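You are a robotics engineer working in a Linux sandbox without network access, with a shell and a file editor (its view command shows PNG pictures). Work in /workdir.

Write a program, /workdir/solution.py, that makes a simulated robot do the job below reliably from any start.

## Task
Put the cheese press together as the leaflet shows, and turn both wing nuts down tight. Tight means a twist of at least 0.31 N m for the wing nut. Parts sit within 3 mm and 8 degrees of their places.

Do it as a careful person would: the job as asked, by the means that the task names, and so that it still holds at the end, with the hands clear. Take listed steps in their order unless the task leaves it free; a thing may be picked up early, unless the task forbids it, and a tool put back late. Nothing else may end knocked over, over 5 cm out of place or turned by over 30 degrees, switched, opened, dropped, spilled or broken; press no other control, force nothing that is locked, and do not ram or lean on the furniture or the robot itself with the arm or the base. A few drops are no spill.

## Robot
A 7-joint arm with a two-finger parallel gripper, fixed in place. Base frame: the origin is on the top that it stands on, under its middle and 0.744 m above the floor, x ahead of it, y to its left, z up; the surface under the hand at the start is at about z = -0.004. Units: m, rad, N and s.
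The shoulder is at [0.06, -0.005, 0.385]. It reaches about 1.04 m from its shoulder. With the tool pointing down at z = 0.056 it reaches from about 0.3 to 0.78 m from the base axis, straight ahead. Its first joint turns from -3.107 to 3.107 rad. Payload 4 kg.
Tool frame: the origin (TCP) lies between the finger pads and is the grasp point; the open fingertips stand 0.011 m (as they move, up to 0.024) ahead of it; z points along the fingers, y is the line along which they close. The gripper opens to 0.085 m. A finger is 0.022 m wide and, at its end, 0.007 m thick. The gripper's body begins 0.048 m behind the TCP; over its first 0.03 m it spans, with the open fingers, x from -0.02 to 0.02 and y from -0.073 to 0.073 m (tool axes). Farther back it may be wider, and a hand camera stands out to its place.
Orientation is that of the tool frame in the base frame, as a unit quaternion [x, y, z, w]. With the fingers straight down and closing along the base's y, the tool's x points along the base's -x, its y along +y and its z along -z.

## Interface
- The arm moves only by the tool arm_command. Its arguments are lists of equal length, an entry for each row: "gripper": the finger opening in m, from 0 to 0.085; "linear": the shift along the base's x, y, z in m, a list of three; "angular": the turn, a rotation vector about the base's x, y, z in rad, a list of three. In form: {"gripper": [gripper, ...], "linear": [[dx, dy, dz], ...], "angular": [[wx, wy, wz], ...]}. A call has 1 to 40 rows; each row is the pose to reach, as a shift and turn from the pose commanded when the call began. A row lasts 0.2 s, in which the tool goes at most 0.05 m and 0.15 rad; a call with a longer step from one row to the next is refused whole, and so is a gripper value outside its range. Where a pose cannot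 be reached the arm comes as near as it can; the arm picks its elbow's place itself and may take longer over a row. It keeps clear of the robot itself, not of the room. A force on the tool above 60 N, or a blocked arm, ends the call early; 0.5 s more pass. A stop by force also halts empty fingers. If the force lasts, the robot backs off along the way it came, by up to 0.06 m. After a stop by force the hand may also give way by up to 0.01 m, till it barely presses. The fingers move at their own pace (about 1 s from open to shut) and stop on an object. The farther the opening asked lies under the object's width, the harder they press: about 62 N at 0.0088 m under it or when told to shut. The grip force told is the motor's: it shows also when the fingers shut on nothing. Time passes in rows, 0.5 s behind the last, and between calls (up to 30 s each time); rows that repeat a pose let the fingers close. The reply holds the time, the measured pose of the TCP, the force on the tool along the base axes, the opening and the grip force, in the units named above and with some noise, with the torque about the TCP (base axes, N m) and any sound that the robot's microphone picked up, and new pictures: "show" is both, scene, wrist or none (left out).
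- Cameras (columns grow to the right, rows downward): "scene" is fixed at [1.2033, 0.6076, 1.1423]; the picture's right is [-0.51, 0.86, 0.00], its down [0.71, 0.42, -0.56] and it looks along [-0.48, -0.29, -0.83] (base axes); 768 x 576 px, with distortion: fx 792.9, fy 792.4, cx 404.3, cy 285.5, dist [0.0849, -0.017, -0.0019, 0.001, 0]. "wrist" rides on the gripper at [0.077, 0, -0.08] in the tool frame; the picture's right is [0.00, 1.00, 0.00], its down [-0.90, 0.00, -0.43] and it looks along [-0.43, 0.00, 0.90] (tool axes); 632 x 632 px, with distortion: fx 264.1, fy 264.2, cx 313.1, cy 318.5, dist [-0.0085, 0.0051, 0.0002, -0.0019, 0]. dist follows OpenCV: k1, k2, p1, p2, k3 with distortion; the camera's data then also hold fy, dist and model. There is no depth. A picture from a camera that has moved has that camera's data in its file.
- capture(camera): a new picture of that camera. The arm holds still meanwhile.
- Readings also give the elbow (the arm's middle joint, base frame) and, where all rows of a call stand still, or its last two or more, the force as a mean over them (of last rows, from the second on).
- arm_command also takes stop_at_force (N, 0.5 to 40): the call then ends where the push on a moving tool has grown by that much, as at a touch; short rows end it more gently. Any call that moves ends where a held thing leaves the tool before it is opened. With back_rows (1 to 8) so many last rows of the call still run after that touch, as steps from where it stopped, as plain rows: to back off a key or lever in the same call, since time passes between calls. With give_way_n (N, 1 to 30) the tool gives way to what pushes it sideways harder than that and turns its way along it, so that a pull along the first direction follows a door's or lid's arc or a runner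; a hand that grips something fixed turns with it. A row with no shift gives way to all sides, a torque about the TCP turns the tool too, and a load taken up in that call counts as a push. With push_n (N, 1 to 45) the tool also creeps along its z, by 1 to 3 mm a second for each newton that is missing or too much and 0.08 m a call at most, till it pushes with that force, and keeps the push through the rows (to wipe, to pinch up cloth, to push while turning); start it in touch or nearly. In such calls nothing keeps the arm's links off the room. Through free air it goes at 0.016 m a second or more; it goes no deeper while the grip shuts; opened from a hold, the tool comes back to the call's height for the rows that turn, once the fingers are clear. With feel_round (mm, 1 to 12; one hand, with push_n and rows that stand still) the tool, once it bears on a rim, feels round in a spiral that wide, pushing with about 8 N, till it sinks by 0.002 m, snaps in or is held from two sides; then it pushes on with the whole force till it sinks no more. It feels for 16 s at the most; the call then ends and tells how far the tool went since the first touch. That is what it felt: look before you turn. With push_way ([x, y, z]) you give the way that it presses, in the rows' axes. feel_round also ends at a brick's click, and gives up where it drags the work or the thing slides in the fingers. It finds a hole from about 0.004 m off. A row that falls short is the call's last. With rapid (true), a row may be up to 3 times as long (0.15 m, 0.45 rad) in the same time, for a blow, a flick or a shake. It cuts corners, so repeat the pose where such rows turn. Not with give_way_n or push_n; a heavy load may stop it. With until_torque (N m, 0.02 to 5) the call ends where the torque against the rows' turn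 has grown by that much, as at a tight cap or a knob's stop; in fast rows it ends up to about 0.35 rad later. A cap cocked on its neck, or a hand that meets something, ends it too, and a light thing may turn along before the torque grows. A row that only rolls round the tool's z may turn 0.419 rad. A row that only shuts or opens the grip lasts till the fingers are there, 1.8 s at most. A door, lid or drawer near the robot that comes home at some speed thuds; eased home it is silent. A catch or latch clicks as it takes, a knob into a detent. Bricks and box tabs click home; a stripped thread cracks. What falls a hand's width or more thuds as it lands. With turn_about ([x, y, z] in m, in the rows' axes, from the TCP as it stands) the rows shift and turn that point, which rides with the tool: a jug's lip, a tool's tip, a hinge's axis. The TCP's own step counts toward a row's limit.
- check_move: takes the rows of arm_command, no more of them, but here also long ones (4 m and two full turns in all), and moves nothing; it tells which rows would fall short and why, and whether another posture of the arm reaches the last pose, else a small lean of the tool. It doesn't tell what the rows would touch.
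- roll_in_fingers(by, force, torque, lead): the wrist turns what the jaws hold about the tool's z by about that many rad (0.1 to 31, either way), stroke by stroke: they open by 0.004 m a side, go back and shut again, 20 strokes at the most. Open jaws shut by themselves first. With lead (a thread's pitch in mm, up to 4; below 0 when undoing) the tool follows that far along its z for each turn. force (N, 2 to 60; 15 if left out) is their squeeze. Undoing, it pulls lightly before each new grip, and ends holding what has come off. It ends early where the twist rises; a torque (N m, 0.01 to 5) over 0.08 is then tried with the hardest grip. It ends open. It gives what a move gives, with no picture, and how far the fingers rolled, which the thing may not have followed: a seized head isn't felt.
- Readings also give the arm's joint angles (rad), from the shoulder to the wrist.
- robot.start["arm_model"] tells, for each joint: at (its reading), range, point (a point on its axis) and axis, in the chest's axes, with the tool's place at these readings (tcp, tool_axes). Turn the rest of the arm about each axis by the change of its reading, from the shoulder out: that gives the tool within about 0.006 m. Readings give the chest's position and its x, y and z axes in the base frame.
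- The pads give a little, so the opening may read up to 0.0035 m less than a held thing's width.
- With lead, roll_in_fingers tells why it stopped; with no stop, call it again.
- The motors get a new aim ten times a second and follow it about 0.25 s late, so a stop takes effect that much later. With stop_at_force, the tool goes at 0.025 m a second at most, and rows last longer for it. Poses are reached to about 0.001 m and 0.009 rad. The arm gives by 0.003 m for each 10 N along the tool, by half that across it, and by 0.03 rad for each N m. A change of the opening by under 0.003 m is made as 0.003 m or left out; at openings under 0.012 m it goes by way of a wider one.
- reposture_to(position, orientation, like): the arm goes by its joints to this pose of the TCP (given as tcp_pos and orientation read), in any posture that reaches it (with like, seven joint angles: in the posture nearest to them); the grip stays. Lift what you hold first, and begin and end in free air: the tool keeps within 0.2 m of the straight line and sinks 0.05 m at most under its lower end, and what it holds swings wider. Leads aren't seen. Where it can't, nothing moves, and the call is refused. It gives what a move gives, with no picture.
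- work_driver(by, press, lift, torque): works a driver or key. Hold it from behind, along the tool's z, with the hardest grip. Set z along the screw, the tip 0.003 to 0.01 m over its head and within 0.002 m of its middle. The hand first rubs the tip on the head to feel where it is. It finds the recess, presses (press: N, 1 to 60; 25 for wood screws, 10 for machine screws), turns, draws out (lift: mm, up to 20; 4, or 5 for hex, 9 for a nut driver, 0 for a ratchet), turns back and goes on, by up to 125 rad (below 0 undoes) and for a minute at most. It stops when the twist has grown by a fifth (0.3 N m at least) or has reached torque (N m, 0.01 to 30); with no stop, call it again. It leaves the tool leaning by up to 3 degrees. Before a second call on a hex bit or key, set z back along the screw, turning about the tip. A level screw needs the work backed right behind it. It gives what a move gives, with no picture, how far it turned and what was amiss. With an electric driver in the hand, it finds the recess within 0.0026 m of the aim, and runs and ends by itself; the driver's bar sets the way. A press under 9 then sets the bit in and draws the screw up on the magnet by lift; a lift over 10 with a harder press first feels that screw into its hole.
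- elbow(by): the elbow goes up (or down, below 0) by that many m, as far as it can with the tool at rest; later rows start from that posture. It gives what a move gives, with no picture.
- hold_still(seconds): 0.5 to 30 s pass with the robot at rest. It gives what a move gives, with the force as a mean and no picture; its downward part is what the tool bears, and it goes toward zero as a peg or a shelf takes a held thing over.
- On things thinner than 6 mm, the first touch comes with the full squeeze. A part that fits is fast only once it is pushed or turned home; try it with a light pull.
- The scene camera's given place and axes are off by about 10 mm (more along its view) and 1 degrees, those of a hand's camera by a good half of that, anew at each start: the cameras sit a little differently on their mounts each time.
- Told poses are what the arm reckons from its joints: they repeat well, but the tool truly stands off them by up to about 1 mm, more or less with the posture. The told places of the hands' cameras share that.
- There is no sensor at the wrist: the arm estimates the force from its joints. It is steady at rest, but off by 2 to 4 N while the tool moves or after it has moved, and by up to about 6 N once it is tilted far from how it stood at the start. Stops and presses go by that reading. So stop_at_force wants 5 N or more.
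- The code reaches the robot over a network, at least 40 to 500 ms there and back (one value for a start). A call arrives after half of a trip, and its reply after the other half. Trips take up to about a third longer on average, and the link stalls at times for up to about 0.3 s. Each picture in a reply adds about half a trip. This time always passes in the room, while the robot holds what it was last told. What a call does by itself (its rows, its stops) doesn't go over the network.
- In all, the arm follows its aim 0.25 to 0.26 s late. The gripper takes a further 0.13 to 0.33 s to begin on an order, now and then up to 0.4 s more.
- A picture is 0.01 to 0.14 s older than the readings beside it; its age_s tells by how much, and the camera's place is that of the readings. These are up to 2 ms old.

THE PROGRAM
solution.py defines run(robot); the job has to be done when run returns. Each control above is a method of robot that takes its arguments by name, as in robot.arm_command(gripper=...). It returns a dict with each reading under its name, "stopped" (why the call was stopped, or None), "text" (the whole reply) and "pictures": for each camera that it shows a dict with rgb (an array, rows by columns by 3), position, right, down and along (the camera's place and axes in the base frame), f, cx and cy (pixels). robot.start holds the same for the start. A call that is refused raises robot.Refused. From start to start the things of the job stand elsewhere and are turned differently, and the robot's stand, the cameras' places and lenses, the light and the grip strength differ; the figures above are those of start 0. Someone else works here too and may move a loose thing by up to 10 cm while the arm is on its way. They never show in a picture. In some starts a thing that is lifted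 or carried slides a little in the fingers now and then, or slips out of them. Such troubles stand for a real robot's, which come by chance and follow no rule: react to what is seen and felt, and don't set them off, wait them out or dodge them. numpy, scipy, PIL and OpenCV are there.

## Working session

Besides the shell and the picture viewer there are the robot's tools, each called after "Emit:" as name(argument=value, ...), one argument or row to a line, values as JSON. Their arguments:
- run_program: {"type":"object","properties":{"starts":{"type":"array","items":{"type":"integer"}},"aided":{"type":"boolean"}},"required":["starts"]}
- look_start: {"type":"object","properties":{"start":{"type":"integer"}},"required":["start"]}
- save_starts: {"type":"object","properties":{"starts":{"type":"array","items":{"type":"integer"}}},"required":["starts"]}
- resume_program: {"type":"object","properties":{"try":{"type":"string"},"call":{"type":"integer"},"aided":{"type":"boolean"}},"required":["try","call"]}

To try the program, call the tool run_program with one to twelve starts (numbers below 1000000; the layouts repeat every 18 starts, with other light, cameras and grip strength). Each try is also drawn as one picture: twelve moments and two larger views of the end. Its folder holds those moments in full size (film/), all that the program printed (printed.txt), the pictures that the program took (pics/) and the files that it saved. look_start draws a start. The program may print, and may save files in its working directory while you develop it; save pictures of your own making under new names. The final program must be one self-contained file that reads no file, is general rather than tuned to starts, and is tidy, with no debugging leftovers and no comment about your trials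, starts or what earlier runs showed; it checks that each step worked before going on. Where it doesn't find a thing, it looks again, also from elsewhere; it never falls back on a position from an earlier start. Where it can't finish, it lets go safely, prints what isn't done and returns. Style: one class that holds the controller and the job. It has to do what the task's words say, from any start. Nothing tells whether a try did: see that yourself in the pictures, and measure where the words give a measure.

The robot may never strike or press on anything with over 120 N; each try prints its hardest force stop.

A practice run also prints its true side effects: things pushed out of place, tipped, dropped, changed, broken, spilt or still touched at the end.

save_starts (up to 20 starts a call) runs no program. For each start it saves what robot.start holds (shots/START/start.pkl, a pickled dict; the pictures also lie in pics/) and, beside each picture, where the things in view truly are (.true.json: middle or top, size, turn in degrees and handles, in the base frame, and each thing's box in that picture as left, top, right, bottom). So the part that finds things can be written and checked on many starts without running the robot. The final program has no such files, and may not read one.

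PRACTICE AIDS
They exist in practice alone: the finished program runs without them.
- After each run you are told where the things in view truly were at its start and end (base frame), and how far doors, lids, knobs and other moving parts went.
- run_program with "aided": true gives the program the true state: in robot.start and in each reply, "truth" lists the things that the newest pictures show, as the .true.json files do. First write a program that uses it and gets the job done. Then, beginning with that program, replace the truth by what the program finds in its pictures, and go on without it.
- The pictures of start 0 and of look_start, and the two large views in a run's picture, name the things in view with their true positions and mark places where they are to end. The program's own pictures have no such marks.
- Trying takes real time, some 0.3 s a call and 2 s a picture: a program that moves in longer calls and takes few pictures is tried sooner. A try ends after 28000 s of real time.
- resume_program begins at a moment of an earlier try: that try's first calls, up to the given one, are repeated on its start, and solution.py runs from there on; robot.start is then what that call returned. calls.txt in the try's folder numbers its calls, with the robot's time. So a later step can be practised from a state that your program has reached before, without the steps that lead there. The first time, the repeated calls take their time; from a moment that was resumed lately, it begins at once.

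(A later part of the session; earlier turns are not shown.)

Emit:
run_program(
  starts=[1,3,4,5],
  aided=true,
)

```text
start 1: the program ran to its end; ended at 1284 s after 606 calls; force stops 0; side effects: none; picture: runs/024_start1/film.png
truly, at the start (base frame, m): cheese press stand middle [0.397, 0.08, 0.1], turned -180.0 degrees; whey pan middle [0.597, 0.125, 0.005], turned -180.0 degrees; cheese mould middle [0.597, -0.015, 0.03], turned 0.0 degrees; follower disc middle [0.717, 0.006, 0.021], turned -180.0 degrees; pusher block middle [0.713, 0.098, 0.039], turned -92.0 degrees; pressure bar middle [0.831, 0.056, 0.004], turned -90.0 degrees; top bar middle [0.772, -0.116, 0.0], turned 6.0 degrees; coil spring middle [0.5, -0.025, 0.014], turned -170.0 degrees; thrust collar middle [0.767, 0.076, -0.001], turned 90.0 degrees; coil spring middle [0.765, -0.058, 0.014], turned -90.0 degrees; thrust collar middle [0.597, 0.125, 0.003], turned 90.0 degrees; wing nut middle [0.688, -0.054, 0.007], turned 0.0 degrees; wing nut middle [0.757, 0.165, 0.002], turned 167.0 degrees; cheese press leaflet middle [0.399, -0.219, 0.122], turned -174.0 degrees
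truly, at the end (base frame, m): cheese press stand middle [0.397, 0.079, 0.1], turned -180.0 degrees; whey pan middle [0.397, 0.079, 0.035], turned -164.0 degrees; cheese mould middle [0.397, 0.078, 0.064], turned 31.0 degrees; follower disc middle [0.396, 0.079, 0.058], turned 166.0 degrees; pusher block middle [0.396, 0.079, 0.085], turned -61.0 degrees; pressure bar middle [0.397, 0.079, 0.128], turned -180.0 degrees; top bar middle [0.397, 0.08, 0.182], turned 0.0 degrees; coil spring middle [0.491, 0.08, 0.156], turned -64.0 degrees; thrust collar middle [0.303, 0.08, 0.192], turned 95.0 degrees; coil spring middle [0.303, 0.08, 0.158], turned -20.0 degrees; thrust collar middle [0.491, 0.08, 0.19], turned 95.0 degrees; wing nut middle [0.491, 0.079, 0.207], turned 174.0 degrees; wing nut middle [0.303, 0.079, 0.208], turned -54.0 degrees; cheese press leaflet middle [0.423, -0.188, 0.122], turned -174.0 degrees
r': 2}
[582]    ! {'hardest press of base, trunk or arm so far': '64 N', 'stops so far': 2}
[583]    ! {'hardest press of base, trunk or arm so far': '64 N', 'stops so far': 2}
[583]   straddle nut [302.9  79.6 210. ] yaw 131 tilt 0 sc 0.48 (err [-0.1  0.6  2. ] yaw -49 tilt 0)
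[584]    ! {'hardest press of base, trunk or arm so far': '64 N', 'stops so far': 2}
[585]    ! {'hardest press of base, trunk or arm so far': '64 N', 'stops so far': 2}
[585]   stroke True depth 8.07 w 0.0459 93.6 q [-0.14  0.24 -0.53  2.35  0.22  0.59  0.07]
[586]    ! {'hardest press of base, trunk or arm so far': '64 N', 'stops so far': 2}
[587]    ! {'hardest press of base, trunk or arm so far': '64 N', 'stops so far': 2}
[588]    ! {'hardest press of base, trunk or arm so far': '64 N', 'stops so far': 2}
[589]    ! {'hardest press of base, trunk or arm so far': '64 N', 'stops so far': 2}
[590]    ! {'hardest press of base, trunk or arm so far': '64 N', 'stops so far': 2}
[590]   twist 0.69
[591]    ! {'hardest press of base, trunk or arm so far': '64 N', 'stops so far': 2}
[592]    ! {'hardest press of base, trunk or arm so far': '64 N', 'stops so far': 2}
[593]    ! {'hardest press of base, trunk or arm so far': '64 N', 'stops so far': 2}
[595]    ! {'hardest press of base, trunk or arm so far': '64 N', 'stops so far': 2}
[596]    ! {'hardest press of base, trunk or arm so far': '64 N', 'stops so far': 2}
[596]   straddle nut [490.9  79.3 207.3] yaw 173 tilt 0 sc 0.56 (err [-0.1  0.3  0.3] yaw 174 tilt 0)
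[597]    ! {'hardest press of base, trunk or arm so far': '64 N', 'stops so far': 2}
[598]    ! {'hardest press of base, trunk or arm so far': '64 N', 'stops so far': 2}
[598]   stroke True depth 8.62 w 0.0459 76.7 q [-0.21  0.61 -0.58  1.79  0.43  0.87  0.86]
[599]    ! {'hardest press of base, trunk or arm so far': '64 N', 'stops so far': 2}
[600]    ! {'hardest press of base, trunk or arm so far': '64 N', 'stops so far': 2}
[601]    ! {'hardest press of base, trunk or arm so far': '64 N', 'stops so far': 2}
[602]    ! {'hardest press of base, trunk or arm so far': '64 N', 'stops so far': 2}
[603]    ! {'hardest press of base, trunk or arm so far': '64 N', 'stops so far': 2}
[603]   twist 0.72
[604]    ! {'hardest press of base, trunk or arm so far': '64 N', 'stops so far': 2}
[605]    ! {'hardest press of base, trunk or arm so far': '64 N', 'stops so far': 2}
[606]    ! {'hardest press of base, trunk or arm so far': '64 N', 'stops so far': 2}
[606] end t 1284.0 real 1518

start 3: the program ran to its end; ended at 1063 s after 547 calls; force stops 0; side effects: none; picture: runs/024_start3/film.png
truly, at the start (base frame, m): cheese press stand middle [0.392, 0.077, 0.095], turned -180.0 degrees; whey pan middle [0.592, 0.123, 0.002], turned 90.0 degrees; cheese mould middle [0.601, -0.012, 0.027], turned 1.0 degrees; follower disc middle [0.712, 0.003, 0.018], turned -180.0 degrees; pusher block middle [0.692, 0.103, 0.035], turned -90.0 degrees; pressure bar middle [0.802, 0.053, 0.001], turned 90.0 degrees; top bar middle [0.706, -0.123, -0.003], turned 8.0 degrees; coil spring middle [0.483, -0.081, 0.011], turned -149.0 degrees; thrust collar middle [0.762, 0.073, -0.004], turned 90.0 degrees; coil spring middle [0.728, -0.065, 0.011], turned -68.0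 degrees; thrust collar middle [0.592, 0.123, 0.0], turned 90.0 degrees; wing nut middle [0.697, 0.158, -0.001], turned 15.0 degrees; wing nut middle [0.702, 0.063, 0.004], turned -180.0 degrees; cheese press leaflet middle [0.37, -0.232, 0.117], turned 176.0 degrees
truly, at the end (base frame, m): cheese press stand middle [0.392, 0.076, 0.095], turned -179.0 degrees; whey pan middle [0.391, 0.077, 0.031], turned 107.0 degrees; cheese mould middle [0.391, 0.077, 0.06], turned 31.0 degrees; follower disc middle [0.391, 0.078, 0.055], turned -119.0 degrees; pusher block middle [0.391, 0.077, 0.081], turned -43.0 degrees; pressure bar middle [0.392, 0.077, 0.124], turned 1.0 degrees; top bar middle [0.392, 0.077, 0.176], turned 1.0 degrees; coil spring middle [0.485, 0.078, 0.151], turned -118.0 degrees; thrust collar middle [0.3, 0.075, 0.186], turned 76.0 degrees; coil spring middle [0.299, 0.075, 0.152], turned 21.0 degrees; thrust collar middle [0.485, 0.079, 0.185], turned 101.0 degrees; wing nut middle [0.485, 0.078, 0.201], turned -59.0 degrees; wing nut middle [0.299, 0.074, 0.202], turned 80.0 degrees; cheese press leaflet middle [0.37, -0.232, 0.117], turned 176.0 degrees
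 lean 65 skew 0 yaw -21 p [ 0.  18.6 20.3]
[354]   held w 45.2 (45.3) hold [ 0.  17.6 20.6] q [ 1.24  1.72  1.05  1.65 -0.65 -0.13 -1.07]
[354]   set down nut [598.9  72.4   6. ] yaw -23 tilt 14 sc 0.00
[364] found nut [599.2  74.5   4.2] yaw 158 tilt 0 sc 0.56 (err [0.2 0.5 0.2] yaw -23 tilt 0)
[364]   pick direct True lean 0 skew 0 yaw 68 p [ 0.   0.  26.8]
[373]   held w 45.2 (45.3) hold [ 0.  -0.4 27. ] q [-0.04  1.06 -0.31  1.48  0.44  0.67  0.7 ]
[375]   aim [483.3  77.  219.5] stand [391.1  76.5] 0.16 deg sc 0.66 q [-0.38  0.61 -0.84  1.77  0.54  1.    1.94]
[378]   aim [483.3  77.1 219.5] stand [391.2  76.5] 0.18 deg sc 0.66 q [-0.36  0.64 -0.82  1.81  0.57  0.94  1.92]
[387]   seated True sc 0.58 [-0.  -0.6  0. ] (err [-0.2  0.7  0.8] yaw -169 tilt 0)
[387] ===== ('nut', -1) t 742.2
[392] found nut [701.7  63.3   4.2] yaw 0 tilt 0 sc 0.59 (err [-0.3  0.3  0.2] yaw -180 tilt 0)
[392]   pick direct True lean 0 skew 0 yaw 90 p [ 0.   0.  26.8]
[403]   held w 45.2 (45.3) hold [ 0.   0.4 27.2] q [-0.05  1.24 -0.37  1.    0.42  0.97  1.25]
[405]   aim [299.1  75.  219.7] stand [391.9  76.2] 0.81 deg sc 0.55 q [-0.61  0.25 -1.06  2.3   0.32  0.75  2.21]
[408]   aim [299.2  74.4 219.7] stand [392.  76.] 0.99 deg sc 0.58 q [-0.52  0.31 -0.98  2.34  0.42  0.68  2.12]
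[416]   seated True sc 0.57 [ 0.  -0.9  0. ] (err [0.1 0.4 0.6] yaw 18 tilt 0)
[421]   straddle nut [298.9  74.6 208.6] yaw 17 tilt 0 sc 0.57 (err [-0.1  0.6  0.6] yaw 18 tilt 0)
[450]   straddle nut [484.6  78.2 208.8] yaw 11 tilt 0 sc 0.61 (err [-0.4  1.2  0.8] yaw -169 tilt 0)
[488]   stroke True depth 8.23 w 0.0407 0.1 q [ 0.24  0.53  0.09  1.84 -0.06  0.78 -0.56]
[492]   straddle nut [485.5  78.  201.5] yaw 123 tilt 0 sc 0.52 (err [0.5 0.  0.5] yaw -57 tilt 0)
[494]   stroke True depth 8.24 w 0.0452 34.0 q [ 0.05  0.54 -0.19  1.83  0.14  0.79  0.25]
[503]   twist 0.52
[509]   straddle nut [299.3  74.9 204.1] yaw 18 tilt 0 sc 0.56 (err [0.3 0.9 1.1] yaw 19 tilt 0)
[515]   stroke True depth 6.76 w 0.0448 18.0 q [ 0.09  0.22 -0.24  2.38  0.1   0.54 -0.68]
[519]   straddle nut [299.7  74.3 202.8] yaw 88 tilt 0 sc 0.52 (err [0.7 0.3 0.8] yaw 87 tilt 0)
[521]   stroke True depth 6.79 w 0.0452 33.5 q [ 0.08  0.22 -0.25  2.38  0.11  0.55 -0.59]
[528]   twist 0.59
[534]   straddle nut [485.2  78.7 201.5] yaw 121 tilt 0 sc 0.57 (err [0.2 0.7 0.5] yaw -59 tilt 0)
[536]   stroke True depth 8.24 w 0.0452 32.6 q [-0.02  0.55 -0.31  1.83  0.24  0.8   0.14]
[545]   twist 0.46
[547] end t 1063.4 real 1269

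start 4: the program ran to its end; ended at 1569 s after 774 calls; force stops 0; side effects: none; picture: runs/024_start4/film.png
truly, at the start (base frame, m): cheese press stand middle [0.313, 0.209, 0.099], turned -141.0 degrees; whey pan middle [0.44, 0.369, 0.006], turned -141.0 degrees; cheese mould middle [0.528, 0.26, 0.032], turned 39.0 degrees; follower disc middle [0.609, 0.351, 0.022], turned -141.0 degrees; pusher block middle [0.531, 0.416, 0.04], turned -141.0 degrees; pressure bar middle [0.608, 0.518, 0.005], turned -49.0 degrees; top bar middle [0.719, 0.274, 0.002], turned 55.0 degrees; coil spring middle [0.594, 0.435, 0.016], turned -18.0 degrees; thrust collar middle [0.511, 0.478, 0.001], turned -117.0 degrees; coil spring middle [0.556, 0.492, 0.016], turned 11.0 degrees; thrust collar middle [0.44, 0.369, 0.005], turned 129.0 degrees; wing nut middle [0.623, 0.285, 0.008], turned 39.0 degrees; wing nut middle [0.564, 0.391, 0.008], turned -141.0 degrees; cheese press leaflet middle [0.512, -0.03, 0.127], turned -142.0 degrees
truly, at the end (base frame, m): cheese press stand middle [0.312, 0.211, 0.099], turned -140.0 degrees; whey pan middle [0.311, 0.211, 0.036], turned -131.0 degrees; cheese mould middle [0.312, 0.211, 0.065], turned 79.0 degrees; follower disc middle [0.312, 0.211, 0.059], turned -41.0 degrees; pusher block middle [0.312, 0.21, 0.086], turned -101.0 degrees; pressure bar middle [0.312, 0.21, 0.128], turned -140.0 degrees; top bar middle [0.311, 0.211, 0.18], turned 40.0 degrees; coil spring middle [0.381, 0.27, 0.155], turned -35.0 degrees; thrust collar middle [0.241, 0.152, 0.189], turned -115.0 degrees; coil spring middle [0.241, 0.151, 0.156], turned 41.0 degrees; thrust collar middle [0.381, 0.271, 0.189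], turned 165.0 degrees; wing nut middle [0.241, 0.151, 0.205], turned -173.0 degrees; wing nut middle [0.382, 0.27, 0.205], turned -168.0 degrees; cheese press leaflet middle [0.512, -0.03, 0.127], turned -142.0 degrees
 w 0.0369 0.1 q [ 0.51  0.52 -0.26  1.85  0.18  0.79  0.  ]
[622]   straddle nut [384.8 271.1 207.3] yaw 15 tilt 0 sc 0.45 (err [1.8 2.1 2.3] yaw -168 tilt 0)
[624]   stroke True depth 8.20 w 0.0447 40.1 q [ 0.35  0.56 -0.5   1.85  0.34  0.82  0.7 ]
[633]   twist 0.42
[637]   stroke True depth 8.35 w 0.0393 0.0 q [ 0.47  0.53 -0.32  1.86  0.22  0.79  0.18]
[641]   straddle nut [384.3 271.1 207.1] yaw 13 tilt 0 sc 0.51 (err [1.3 2.1 2.1] yaw -169 tilt 0)
[643]   stroke True depth 8.35 w 0.0447 39.3 q [ 0.34  0.56 -0.51  1.84  0.36  0.84  0.76]
[652]   twist 0.31
[658]   straddle nut [241.8 151.3 205.4] yaw 18 tilt 0 sc 0.56 (err [0.8 0.3 0.4] yaw -163 tilt 0)
[660]   stroke True depth 6.85 w 0.0304 0.5 q [ 0.43  0.2  -0.3   2.41  0.11  0.54  0.12]
[664]   straddle nut [242.1 151.1 205.2] yaw 8 tilt 0 sc 0.48 (err [1.1 0.1 0.2] yaw -173 tilt 0)
[666]   stroke True depth 6.86 w 0.0447 39.4 q [ 0.28  0.21 -0.47  2.41  0.18  0.55  0.77]
[675]   twist 0.44
[681]   straddle nut [382.9 270.3 207.1] yaw 12 tilt 0 sc 0.49 (err [-0.1  1.3  2.1] yaw -169 tilt 0)
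[683]   stroke True depth 8.53 w 0.0385 1.1 q [ 0.53  0.52 -0.23  1.86  0.16  0.78  0.2 ]
[687]   straddle nut [384.2 270.8 206.9] yaw 13 tilt 0 sc 0.49 (err [1.2 1.8 1.9] yaw -169 tilt 0)
[689]   stroke True depth 8.53 w 0.0447 41.3 q [ 0.4   0.55 -0.44  1.85  0.31  0.82  0.8 ]
[698]   twist 0.34
[702]   stroke True depth 8.71 w 0.0369 0.0 q [ 0.53  0.52 -0.24  1.86  0.17  0.78  0.2 ]
[706]   straddle nut [384.1 270.9 206.7] yaw 14 tilt 0 sc 0.52 (err [1.1 1.9 1.7] yaw -168 tilt 0)
[708]   stroke True depth 8.73 w 0.0447 39.1 q [ 0.39  0.55 -0.43  1.85  0.3   0.81  0.76]
[717]   twist 0.37
[721]   stroke True depth 8.88 w 0.0377 0.8 q [ 0.52  0.52 -0.25  1.87  0.17  0.77  0.22]
[725]   straddle nut [384.  271.  206.6] yaw 14 tilt 0 sc 0.51 (err [1.  2.  1.6] yaw -169 tilt 0)
[727]   stroke True depth 8.90 w 0.0447 37.8 q [ 0.38  0.55 -0.44  1.85  0.31  0.82  0.79]
[736]   twist 0.33
[740]   stroke True depth 9.07 w 0.0312 0.1 q [ 0.52  0.52 -0.24  1.87  0.17  0.78  0.19]
[744]   straddle nut [383.3 271.8 206.4] yaw 14 tilt 0 sc 0.52 (err [1.3 1.8 1.4] yaw -168 tilt 0)
[746]   stroke True depth 9.08 w 0.0447 41.9 q [ 0.39  0.55 -0.45  1.85  0.31  0.82  0.79]
[755]   twist 0.49
[761]   straddle nut [241.7 151.7 205.2] yaw 8 tilt 0 sc 0.56 (err [0.7 0.7 0.2] yaw -173 tilt 0)
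[763]   stroke True depth 6.87 w 0.0447 38.1 q [ 0.26  0.21 -0.49  2.41  0.19  0.55  0.75]
[772]   twist 0.48
[774] end t 1569.3 real 2143

start 5: the program ran to its end; ended at 1924 s after 996 calls; force stops 0; side effects: none; picture: runs/024_start5/film.png
truly, at the start (base frame, m): cheese press stand middle [0.414, 0.027, 0.093], turned 175.0 degrees; whey pan middle [0.618, 0.055, 0.004], turned 175.0 degrees; cheese mould middle [0.598, -0.074, 0.028], turned -2.0 degrees; follower disc middle [0.727, -0.075, 0.019], turned 175.0 degrees; pusher block middle [0.732, 0.095, 0.036], turned -149.0 degrees; pressure bar middle [0.825, -0.023, 0.003], turned 87.0 degrees; top bar middle [0.819, -0.198, 0.0], turned -4.0 degrees; coil spring middle [0.443, -0.105, 0.013], turned 138.0 degrees; thrust collar middle [0.629, -0.189, -0.001], turned 11.0 degrees; coil spring middle [0.768, 0.028, 0.013], turned 150.0 degrees; thrust collar middle [0.618, 0.055, 0.003], turned 85.0 degrees; wing nut middle [0.703, -0.137, 0.006], turned -10.0 degrees; wing nut middle [0.729, -0.013, 0.006], turned 177.0 degrees; cheese press leaflet middle [0.361, -0.257, 0.118], turned 171.0 degrees
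truly, at the end (base frame, m): cheese press stand middle [0.414, 0.027, 0.093], turned 175.0 degrees; whey pan middle [0.414, 0.028, 0.033], turned 157.0 degrees; cheese mould middle [0.414, 0.028, 0.061], turned 24.0 degrees; follower disc middle [0.415, 0.028, 0.055], turned -130.0 degrees; pusher block middle [0.415, 0.028, 0.08], turned -94.0 degrees; pressure bar middle [0.414, 0.027, 0.121], turned -5.0 degrees; top bar middle [0.414, 0.028, 0.171], turned -5.0 degrees; coil spring middle [0.327, 0.035, 0.148], turned -180.0 degrees; thrust collar middle [0.502, 0.02, 0.18], turned -39.0 degrees; coil spring middle [0.502, 0.02, 0.148], turned 100.0 degrees; thrust collar middle [0.327, 0.035, 0.18], turned 96.0 degrees; wing nut middle [0.326, 0.035, 0.199], turned 8.0 degrees; wing nut middle [0.589, 0.089, 0.003], turned -89.0 degrees; cheese press leaflet middle [0.361, -0.257, 0.118], turned 171.0 degrees
skew 0 yaw 87 p [ 0.   0.  26.9]
[399]   held w 42.8 (43.0) hold [ 0.  -0.  27.7] q [-0.15  1.29 -0.36  0.84  0.4   1.07  1.36]
[400]    ! {'heard': 'thud'}
[400]    ! STOP stopped in row 14: the held thing left the tool; the commanded pose is now the measured one
Trouble: the nut slipped out of the fingers
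[400] RECOVER t 787.7
[418] SURVEY [('nut', 0.49), ('nut', 0.41)]
[422]   seated False sc 0.22 [1.7 0.  0. ] (err [-262.3  -53.8  193.4] yaw -89 tilt 97)
[422] ===== ('nut', 1) t 833.1
[431] found nut [ 703.2 -137.     6.7] yaw 170 tilt 0 sc 0.59 (err [ 0.2 -0.   0.7] yaw -10 tilt 0)
[431]   pick direct True lean 0 skew 0 yaw -100 p [ 0.   0.  26.9]
[441]   held w 42.8 (43.0) hold [ 0.   0.3 27.5] q [-0.06  1.24  0.41  0.94 -0.45  1.03 -1.31]
[444]   aim [326.6  35.3 212.8] stand [414.3  27.5] 174.95 deg sc 0.56 q [-0.52  0.24 -0.75  2.27  0.25  0.72  2.38]
[447]   aim [326.7  35.2 212.8] stand [414.3  27.4] 174.96 deg sc 0.57 q [-0.45  0.3  -0.7   2.3   0.33  0.64  2.3 ]
[455]   seated True sc 0.57 [ 0.6 -1.5  0. ] (err [0.3 0.2 3.3] yaw 8 tilt 0)
[455] ===== ('nut', -1) t 904.7
[471] SURVEY [('nut', 0.4)]
[491] SURVEY [('nut', 0.43)]
[513] SURVEY [('nut', 0.52)]
Trouble: the nut is not in sight
[513] RECOVER t 1020.7
[530] SURVEY [('nut', 0.5)]
[530] ===== ('nut', -1) t 1047.6
[550] SURVEY [('nut', 0.52)]
[571] SURVEY [('nut', 0.51)]
[592] SURVEY [('nut', 0.53)]
Trouble: the nut is not in sight
[592] RECOVER t 1169.4
[610] SURVEY [('nut', 0.5)]
[610] ===== ('nut', -1) t 1197.5
[632] SURVEY [('nut', 0.52)]
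[652] SURVEY [('nut', 0.52)]
[673] SURVEY [('nut', 0.52)]
Trouble: the nut is not in sight
[673] RECOVER t 1320.3
[690] SURVEY [('nut', 0.52)]
[690] ===== ('nut', -1) t 1347.2
[711] SURVEY [('nut', 0.53)]
[732] SURVEY [('nut', 0.52)]
[754] SURVEY [('nut', 0.52)]
Trouble: the nut is not in sight
[754] RECOVER t 1470.9
[773] SURVEY [('nut', 0.54)]
[773] ===== ('nut', -1) t 1499.8
[793] SURVEY [('nut', 0.54)]
[814] SURVEY [('nut', 0.48)]
[834] SURVEY [('nut', 0.52)]
Trouble: the nut is not in sight
[834] RECOVER t 1621.4
[852] SURVEY [('nut', 0.53)]
[852] ===== ('nut', -1) t 1649.6
[872] SURVEY [('nut', 0.48)]
[893] SURVEY [('nut', 0.49)]
[914] SURVEY [('nut', 0.52)]
Trouble: the nut is not in sight
[914] RECOVER t 1772.0
[931] SURVEY [('nut', 0.52)]
[931] ===== ('nut', -1) t 1799.2
[953] SURVEY [('nut', 0.54)]
[976] SURVEY [('nut', 0.55)]
[996] SURVEY [('nut', 0.54)]
Trouble: the nut is not in sight
Not done: [('nut', -1)]
[996] end t 1924.0 real 1636
```

```bash
cd /workdir; grep -v "hardest press" runs/024_start1/printed.txt | grep -v "aim\|straddle" | cut -c1-200 | head -90; grep -n "hardest press" runs/024_start1/dev_calls.txt | head -3 | cut -c1-420
```

```text
[32] mount [ 2.   5.7 -8.7  7.6  2.   0. ] table -0.0043 scale 1.048 stand [396.6  80.4  13. ] yaw 0 tilt 0 sc 0.54 leaflet True scores [('pan', 0.57), ('mou', 0.58), ('fol', 0.61), ('pus', 0.58), ('p
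[36] found pan [596.3 126.4   5.8] yaw 0 tilt 0 sc 0.64 (err [-0.7  1.4  0.8] yaw -180 tilt 0)
[40] found collar [596.5 126.5   4.2] yaw 0 tilt 0 sc 0.59 (err [-0.5  1.5  1.2] yaw 90 tilt 0)
[40]   pick direct True lean 0 skew 0 yaw 30 p [ 0.   0.  25.4]
[52]   held w 23.5 (23.7) hold [ 0.1  0.  24.3] q [ 0.22  1.03 -0.02  1.46  0.04  0.65  0.27]
[52]   set down collar [675.  200.    0.2] yaw 22 tilt 0 sc 0.00
[60] found pan [596.7 126.4   5.8] yaw 0 tilt 0 sc 0.65 (err [-0.3  1.4  0.8] yaw -180 tilt 0)
[60] ===== ('pan', 0) t 140.7
[64] found pan [596.6 126.4   5.8] yaw 0 tilt 0 sc 0.64 (err [-0.4  1.4  0.8] yaw -180 tilt 0)
[64]   pick direct True lean 0 skew 0 yaw 15 p [-16.1  60.1  35.1]
[73]   held w 3.7 (2.4) hold [-16.2  60.   35.5] q [ 0.36  1.02  0.03  1.45 -0.04  0.68 -0.05]
[81]   lowered: off [ 0.7  0.  -0.3]
[84]   seated True sc 0.68 [-0.3  0.6  0. ] (err [-0.7  0.4  1.7] yaw -164 tilt 0)
[84] ===== ('mould', 0) t 184.5
[88] found mould [596.7 -13.6  31.6] yaw 0 tilt 0 sc 0.61 (err [-0.3  1.4  1.6] yaw 0 tilt 0)
[88]   pick direct True lean 0 skew 0 yaw 0 p [ 0.  48.4 72.3]
[98]   held w 4.4 (2.4) hold [-0.2 48.4 72.7] q [ 0.14  0.92  0.14  1.52 -0.17  0.7   0.07]
[106]   lowered: off [-0.4  0.3 -0.3]
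[110]   seated True sc 0.57 [-0.2  0.1  0. ] (err [-0.5 -0.2  1.4] yaw 31 tilt 0)
[110] ===== ('follower', 0) t 232.4
[114] found follower [716.7   7.1  22.1] yaw 0 tilt 0 sc 0.70 (err [-0.3  1.1  1.1] yaw -180 tilt 0)
[114]   pick direct True lean 0 skew 0 yaw 60 p [ 0.   0.  54.9]
[123]   held w 29.6 (29.8) hold [ 0.1  0.1 55.1] q [-0.01  1.18 -0.05  0.93  0.05  1.03  1.02]
[134]   lowered: off [ 0.1  0.  -0.3]
[137]   seated True sc 0.56 [-0.3 -0.2  0. ] (err [-0.3  0.6  1.2] yaw 166 tilt 0)
[137] ===== ('pusher', 0) t 287.8
[141] found pusher [712.7  98.9  40. ] yaw 0 tilt 0 sc 0.64 (err [-0.3  0.9  1. ] yaw -92 tilt 0)
[141]   pick direct True lean 0 skew 0 yaw 15 p [ 0.  0. 74.]
[149]   held w 45.2 (45.7) hold [ 0.3  0.1 74.5] q [ 0.19  1.16  0.1   0.92 -0.11  1.07  0.17]
[156]   lowered: off [-0.8  0.3 -0.3]
[159]   seated True sc 0.70 [-0.4  0.5  0. ] (err [-0.4 -0.3  1.7] yaw -62 tilt 0)
[159] ===== ('pressure bar', 0) t 335.1
[163] found pressure bar [829.7  57.    4.8] yaw 90 tilt 0 sc 0.56 (err [-1.3  1.   0.8] yaw -90 tilt 0)
[163]   pick direct False lean 0 skew 9 yaw 90 p [ 0.   2.6 27.1]
[175]   held w 34.3 (33.8) hold [-0.6  2.8 27.6] q [ 0.06  1.46 -0.12  0.38  0.14  1.15  1.46]
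[175]   set down pressure bar [675.   50.    4.8] yaw -23 tilt 0 sc 0.00
[183] found pressure bar [674.4  50.6   4.8] yaw 158 tilt 0 sc 0.60 (err [-0.6  0.6  0.8] yaw 158 tilt 0)
[183]   pick direct True lean 0 skew 0 yaw -22 p [ 0.   0.  24.6]
[192]   held w 33.7 (33.8) hold [ 0.1  0.  22.7] q [ 0.19  1.15  0.23  1.16 -0.28  0.86 -0.3 ]
[201]   lowered: off [ 0.3 -0.2 -0.7]
[204]   seated True sc 0.43 [ 0.6 -0.5  0. ] (err [-0.3  1.2  2.4] yaw -180 tilt 0)
[204] ===== ('spring', 1) t 427.6
[208] found spring [500.3 -23.1  15.7] yaw 0 tilt 0 sc 0.55 (err [0.3 1.9 1.7] yaw -170 tilt 0)
[208]   pick direct True lean 0 skew 0 yaw -90 p [ 0.   0.  40.9]
[217]   held w 18.0 (18.2) hold [ 0.   0.2 41.3] q [ 0.2   0.89  0.39  1.89 -0.68  0.49 -0.9 ]
[226]   lowered: off [ 0.1  0.1 -2.7]
[230]   seated True sc 0.52 [2.1 1.1 0. ] (err [-0.5  0.   2.4] yaw -64 tilt 0)
[230] ===== ('spring', -1) t 477.8
[234] found spring [764.5 -56.   15.7] yaw 0 tilt 0 sc 0.69 (err [-0.5  2.   1.7] yaw -90 tilt 0)
[234]   pick direct True lean 0 skew 0 yaw -60 p [ 0.   0.  40.9]
[242]   held w 17.7 (18.2) hold [-0.2  0.3 40.9] q [ 0.03  1.37  0.48  0.57 -0.49  1.26 -0.82]
[250]   lowered: off [-0.1  0.1 -2.6]
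[253]   seated True sc 0.51 [3.5 1.1 0. ] (err [-0.8 -0.4  2.4] yaw -19 tilt 0)
[253] ===== ('top bar', 0) t 522.6
[257] found top bar [ 770.9 -114.9    0.6] yaw 6 tilt 0 sc 0.69 (err [-1.1  1.1  0.6] yaw 6 tilt 0)
[257]   pick direct True lean 8 skew 0 yaw 6 p [-2.9  0.  26.6]
[268]   held w 25.5 (25.8) hold [-2.8  0.  25.2] q [-0.07  1.29  0.33  0.82 -0.44  0.95  0.48]
[275]   lowered: off [-0.1 -0.6 -1.4]
[278]   seated True sc 0.68 [-0.8 -0.1  0. ] (err [-0.9  0.9  2.4] yaw 0 tilt 0)
[278] ===== ('collar', 1) t 569.7
[282] found collar [675.1 200.    0.2] yaw 0 tilt 0 sc 0.62 (err [-0.9 -0.   1.2] yaw 113 tilt 0)
[282]   pick direct True lean 0 skew 0 yaw 15 p [ 0.   0.  25.4]
[294]   held w 23.5 (23.7) hold [ 0.2  0.1 24.2] q [ 0.43  1.21  0.29  1.   -0.33  0.96  0.12]
[301]   lowered: off [ 0.5 -0.2 -2. ]
[304]   seated True sc 0.59 [ 0.8 -0.1  0. ] (err [-1.1  1.1  2.8] yaw 99 tilt 0)
[304] ===== ('collar', -1) t 613.1
[308] found collar [766.   76.7   0.2] yaw 0 tilt 0 sc 0.62 (err [-1.   0.7  1.2] yaw 90 tilt 0)
[308]   pick direct True lean 0 skew 0 yaw 0 p [ 0.   0.  25.4]
[317]   held w 23.5 (23.7) hold [ 0.1  0.  23.9] q [ 0.2   1.41  0.42  0.52 -0.44  1.26  0.02]
[324]   lowered: off [ 0.6  0.1 -2.4]
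[327]   seated True sc 0.49 [0.9 0.  0. ] (err [-1.7 -0.2  2.8] yaw 91 tilt 1)
[327] ===== ('nut', 1) t 657.1
[331] found nut [687.2 -53.4   7.6] yaw -0 tilt 0 sc 0.54 (err [-0.8  0.6  0.6] yaw 0 tilt 0)
[331]   pick direct True lean 0 skew 0 yaw 90 p [ 0.   0.  26.7]
[339]   held w 45.9 (46.1) hold [ 0.  -0.1 26.7] q [-0.07  1.16  0.03  1.1  -0.04  0.88  1.68]
[353]   seated True sc 0.55 [ 0.2 -0.   0. ] (err [0.2 0.2 0.9] yaw -170 tilt 0)
[353] ===== ('nut', -1) t 705.0
[357] found nut [756.2 165.1   3.4] yaw 167 tilt 119 sc 0.52 (err [-0.8  0.1  1.4] yaw 167 tilt 119)
[357]   pick direct False lean -0 skew 0 yaw 77 p [ 0.  15.1  9.5]
[366]   held w 45.9 (46.1) hold [ 0.  14.2  9.6] q [ 0.26  1.44  0.14  0.44 -0.14  1.26  1.15]
[366]   set down nut [717.6 167.6   3.4] yaw -45 tilt 119 sc 0.00
[376] found nut [717.9 167.8   3.4] yaw -44 tilt 119 sc 0.56 (err [-1.1 -0.2  1.4] yaw -45 tilt 119)
[376]   pick direct True lean 65 skew -0 yaw 46 p [ 0.  18.4 20.5]
[377]    ! {'the upper arm leant on something, up to 10 N': ''}
[378]    ! {'the upper arm leant on something, up to 10 N': ''}
[380]    ! {'the upper arm leant on something, up to 28 N': ''}
[381]    ! {'the upper arm leant on something, up to 28 N': ''}
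[382]    ! {'the upper arm leant on something, up to 29 N': ''}
[383]    ! {'the upper arm leant on something, up to 28 N': ''}
[384]    ! {'the upper arm leant on something, up to 30 N': ''}
276:386 arm_command 11 {'stop_at_force': 7} t 776.6 [0.7139, 0.141, 0.0374] F [-0.7, -2.6, -2.7] T [0.44, -0.43, 0.03] w 0.0564 0.0 q [-0.75  1.77 -1.07  1.62  0.42 -0.19  1.34] stopped in row 11: the arm was blocked (upper arm on something outside {'the upper arm leant on something, up to 62 N': '', 'hardest press of base, trunk or arm so far': '63 N', 'stops so far': 1}
277:387 arm_command 22 {'stop_at_force': 7} t 782.6 [0.7177, 0.14, 0.0363] F [-1.0, -2.1, -2.3] T [0.22, -0.56, -0.03] w 0.0564 0.0 q [-0.75  1.77 -1.07  1.61  0.44 -0.2   1.33] stopped in row 22: the arm was blocked (upper arm on something outside {'the upper arm leant on something, up to 60 N': '', 'hardest press of base, trunk or arm so far': '64 N', 'stops so far': 2}
278:388 arm_command 2 {} t 783.7 [0.7177, 0.1399, 0.0362] F [-0.97, -2.06, -2.32] T [0.21, -0.56, -0.03] w 0.0564 0.1 q [-0.75  1.77 -1.07  1.61  0.44 -0.19  1.33]  {'hardest press of base, trunk or arm so far': '64 N', 'stops so far': 2}
```

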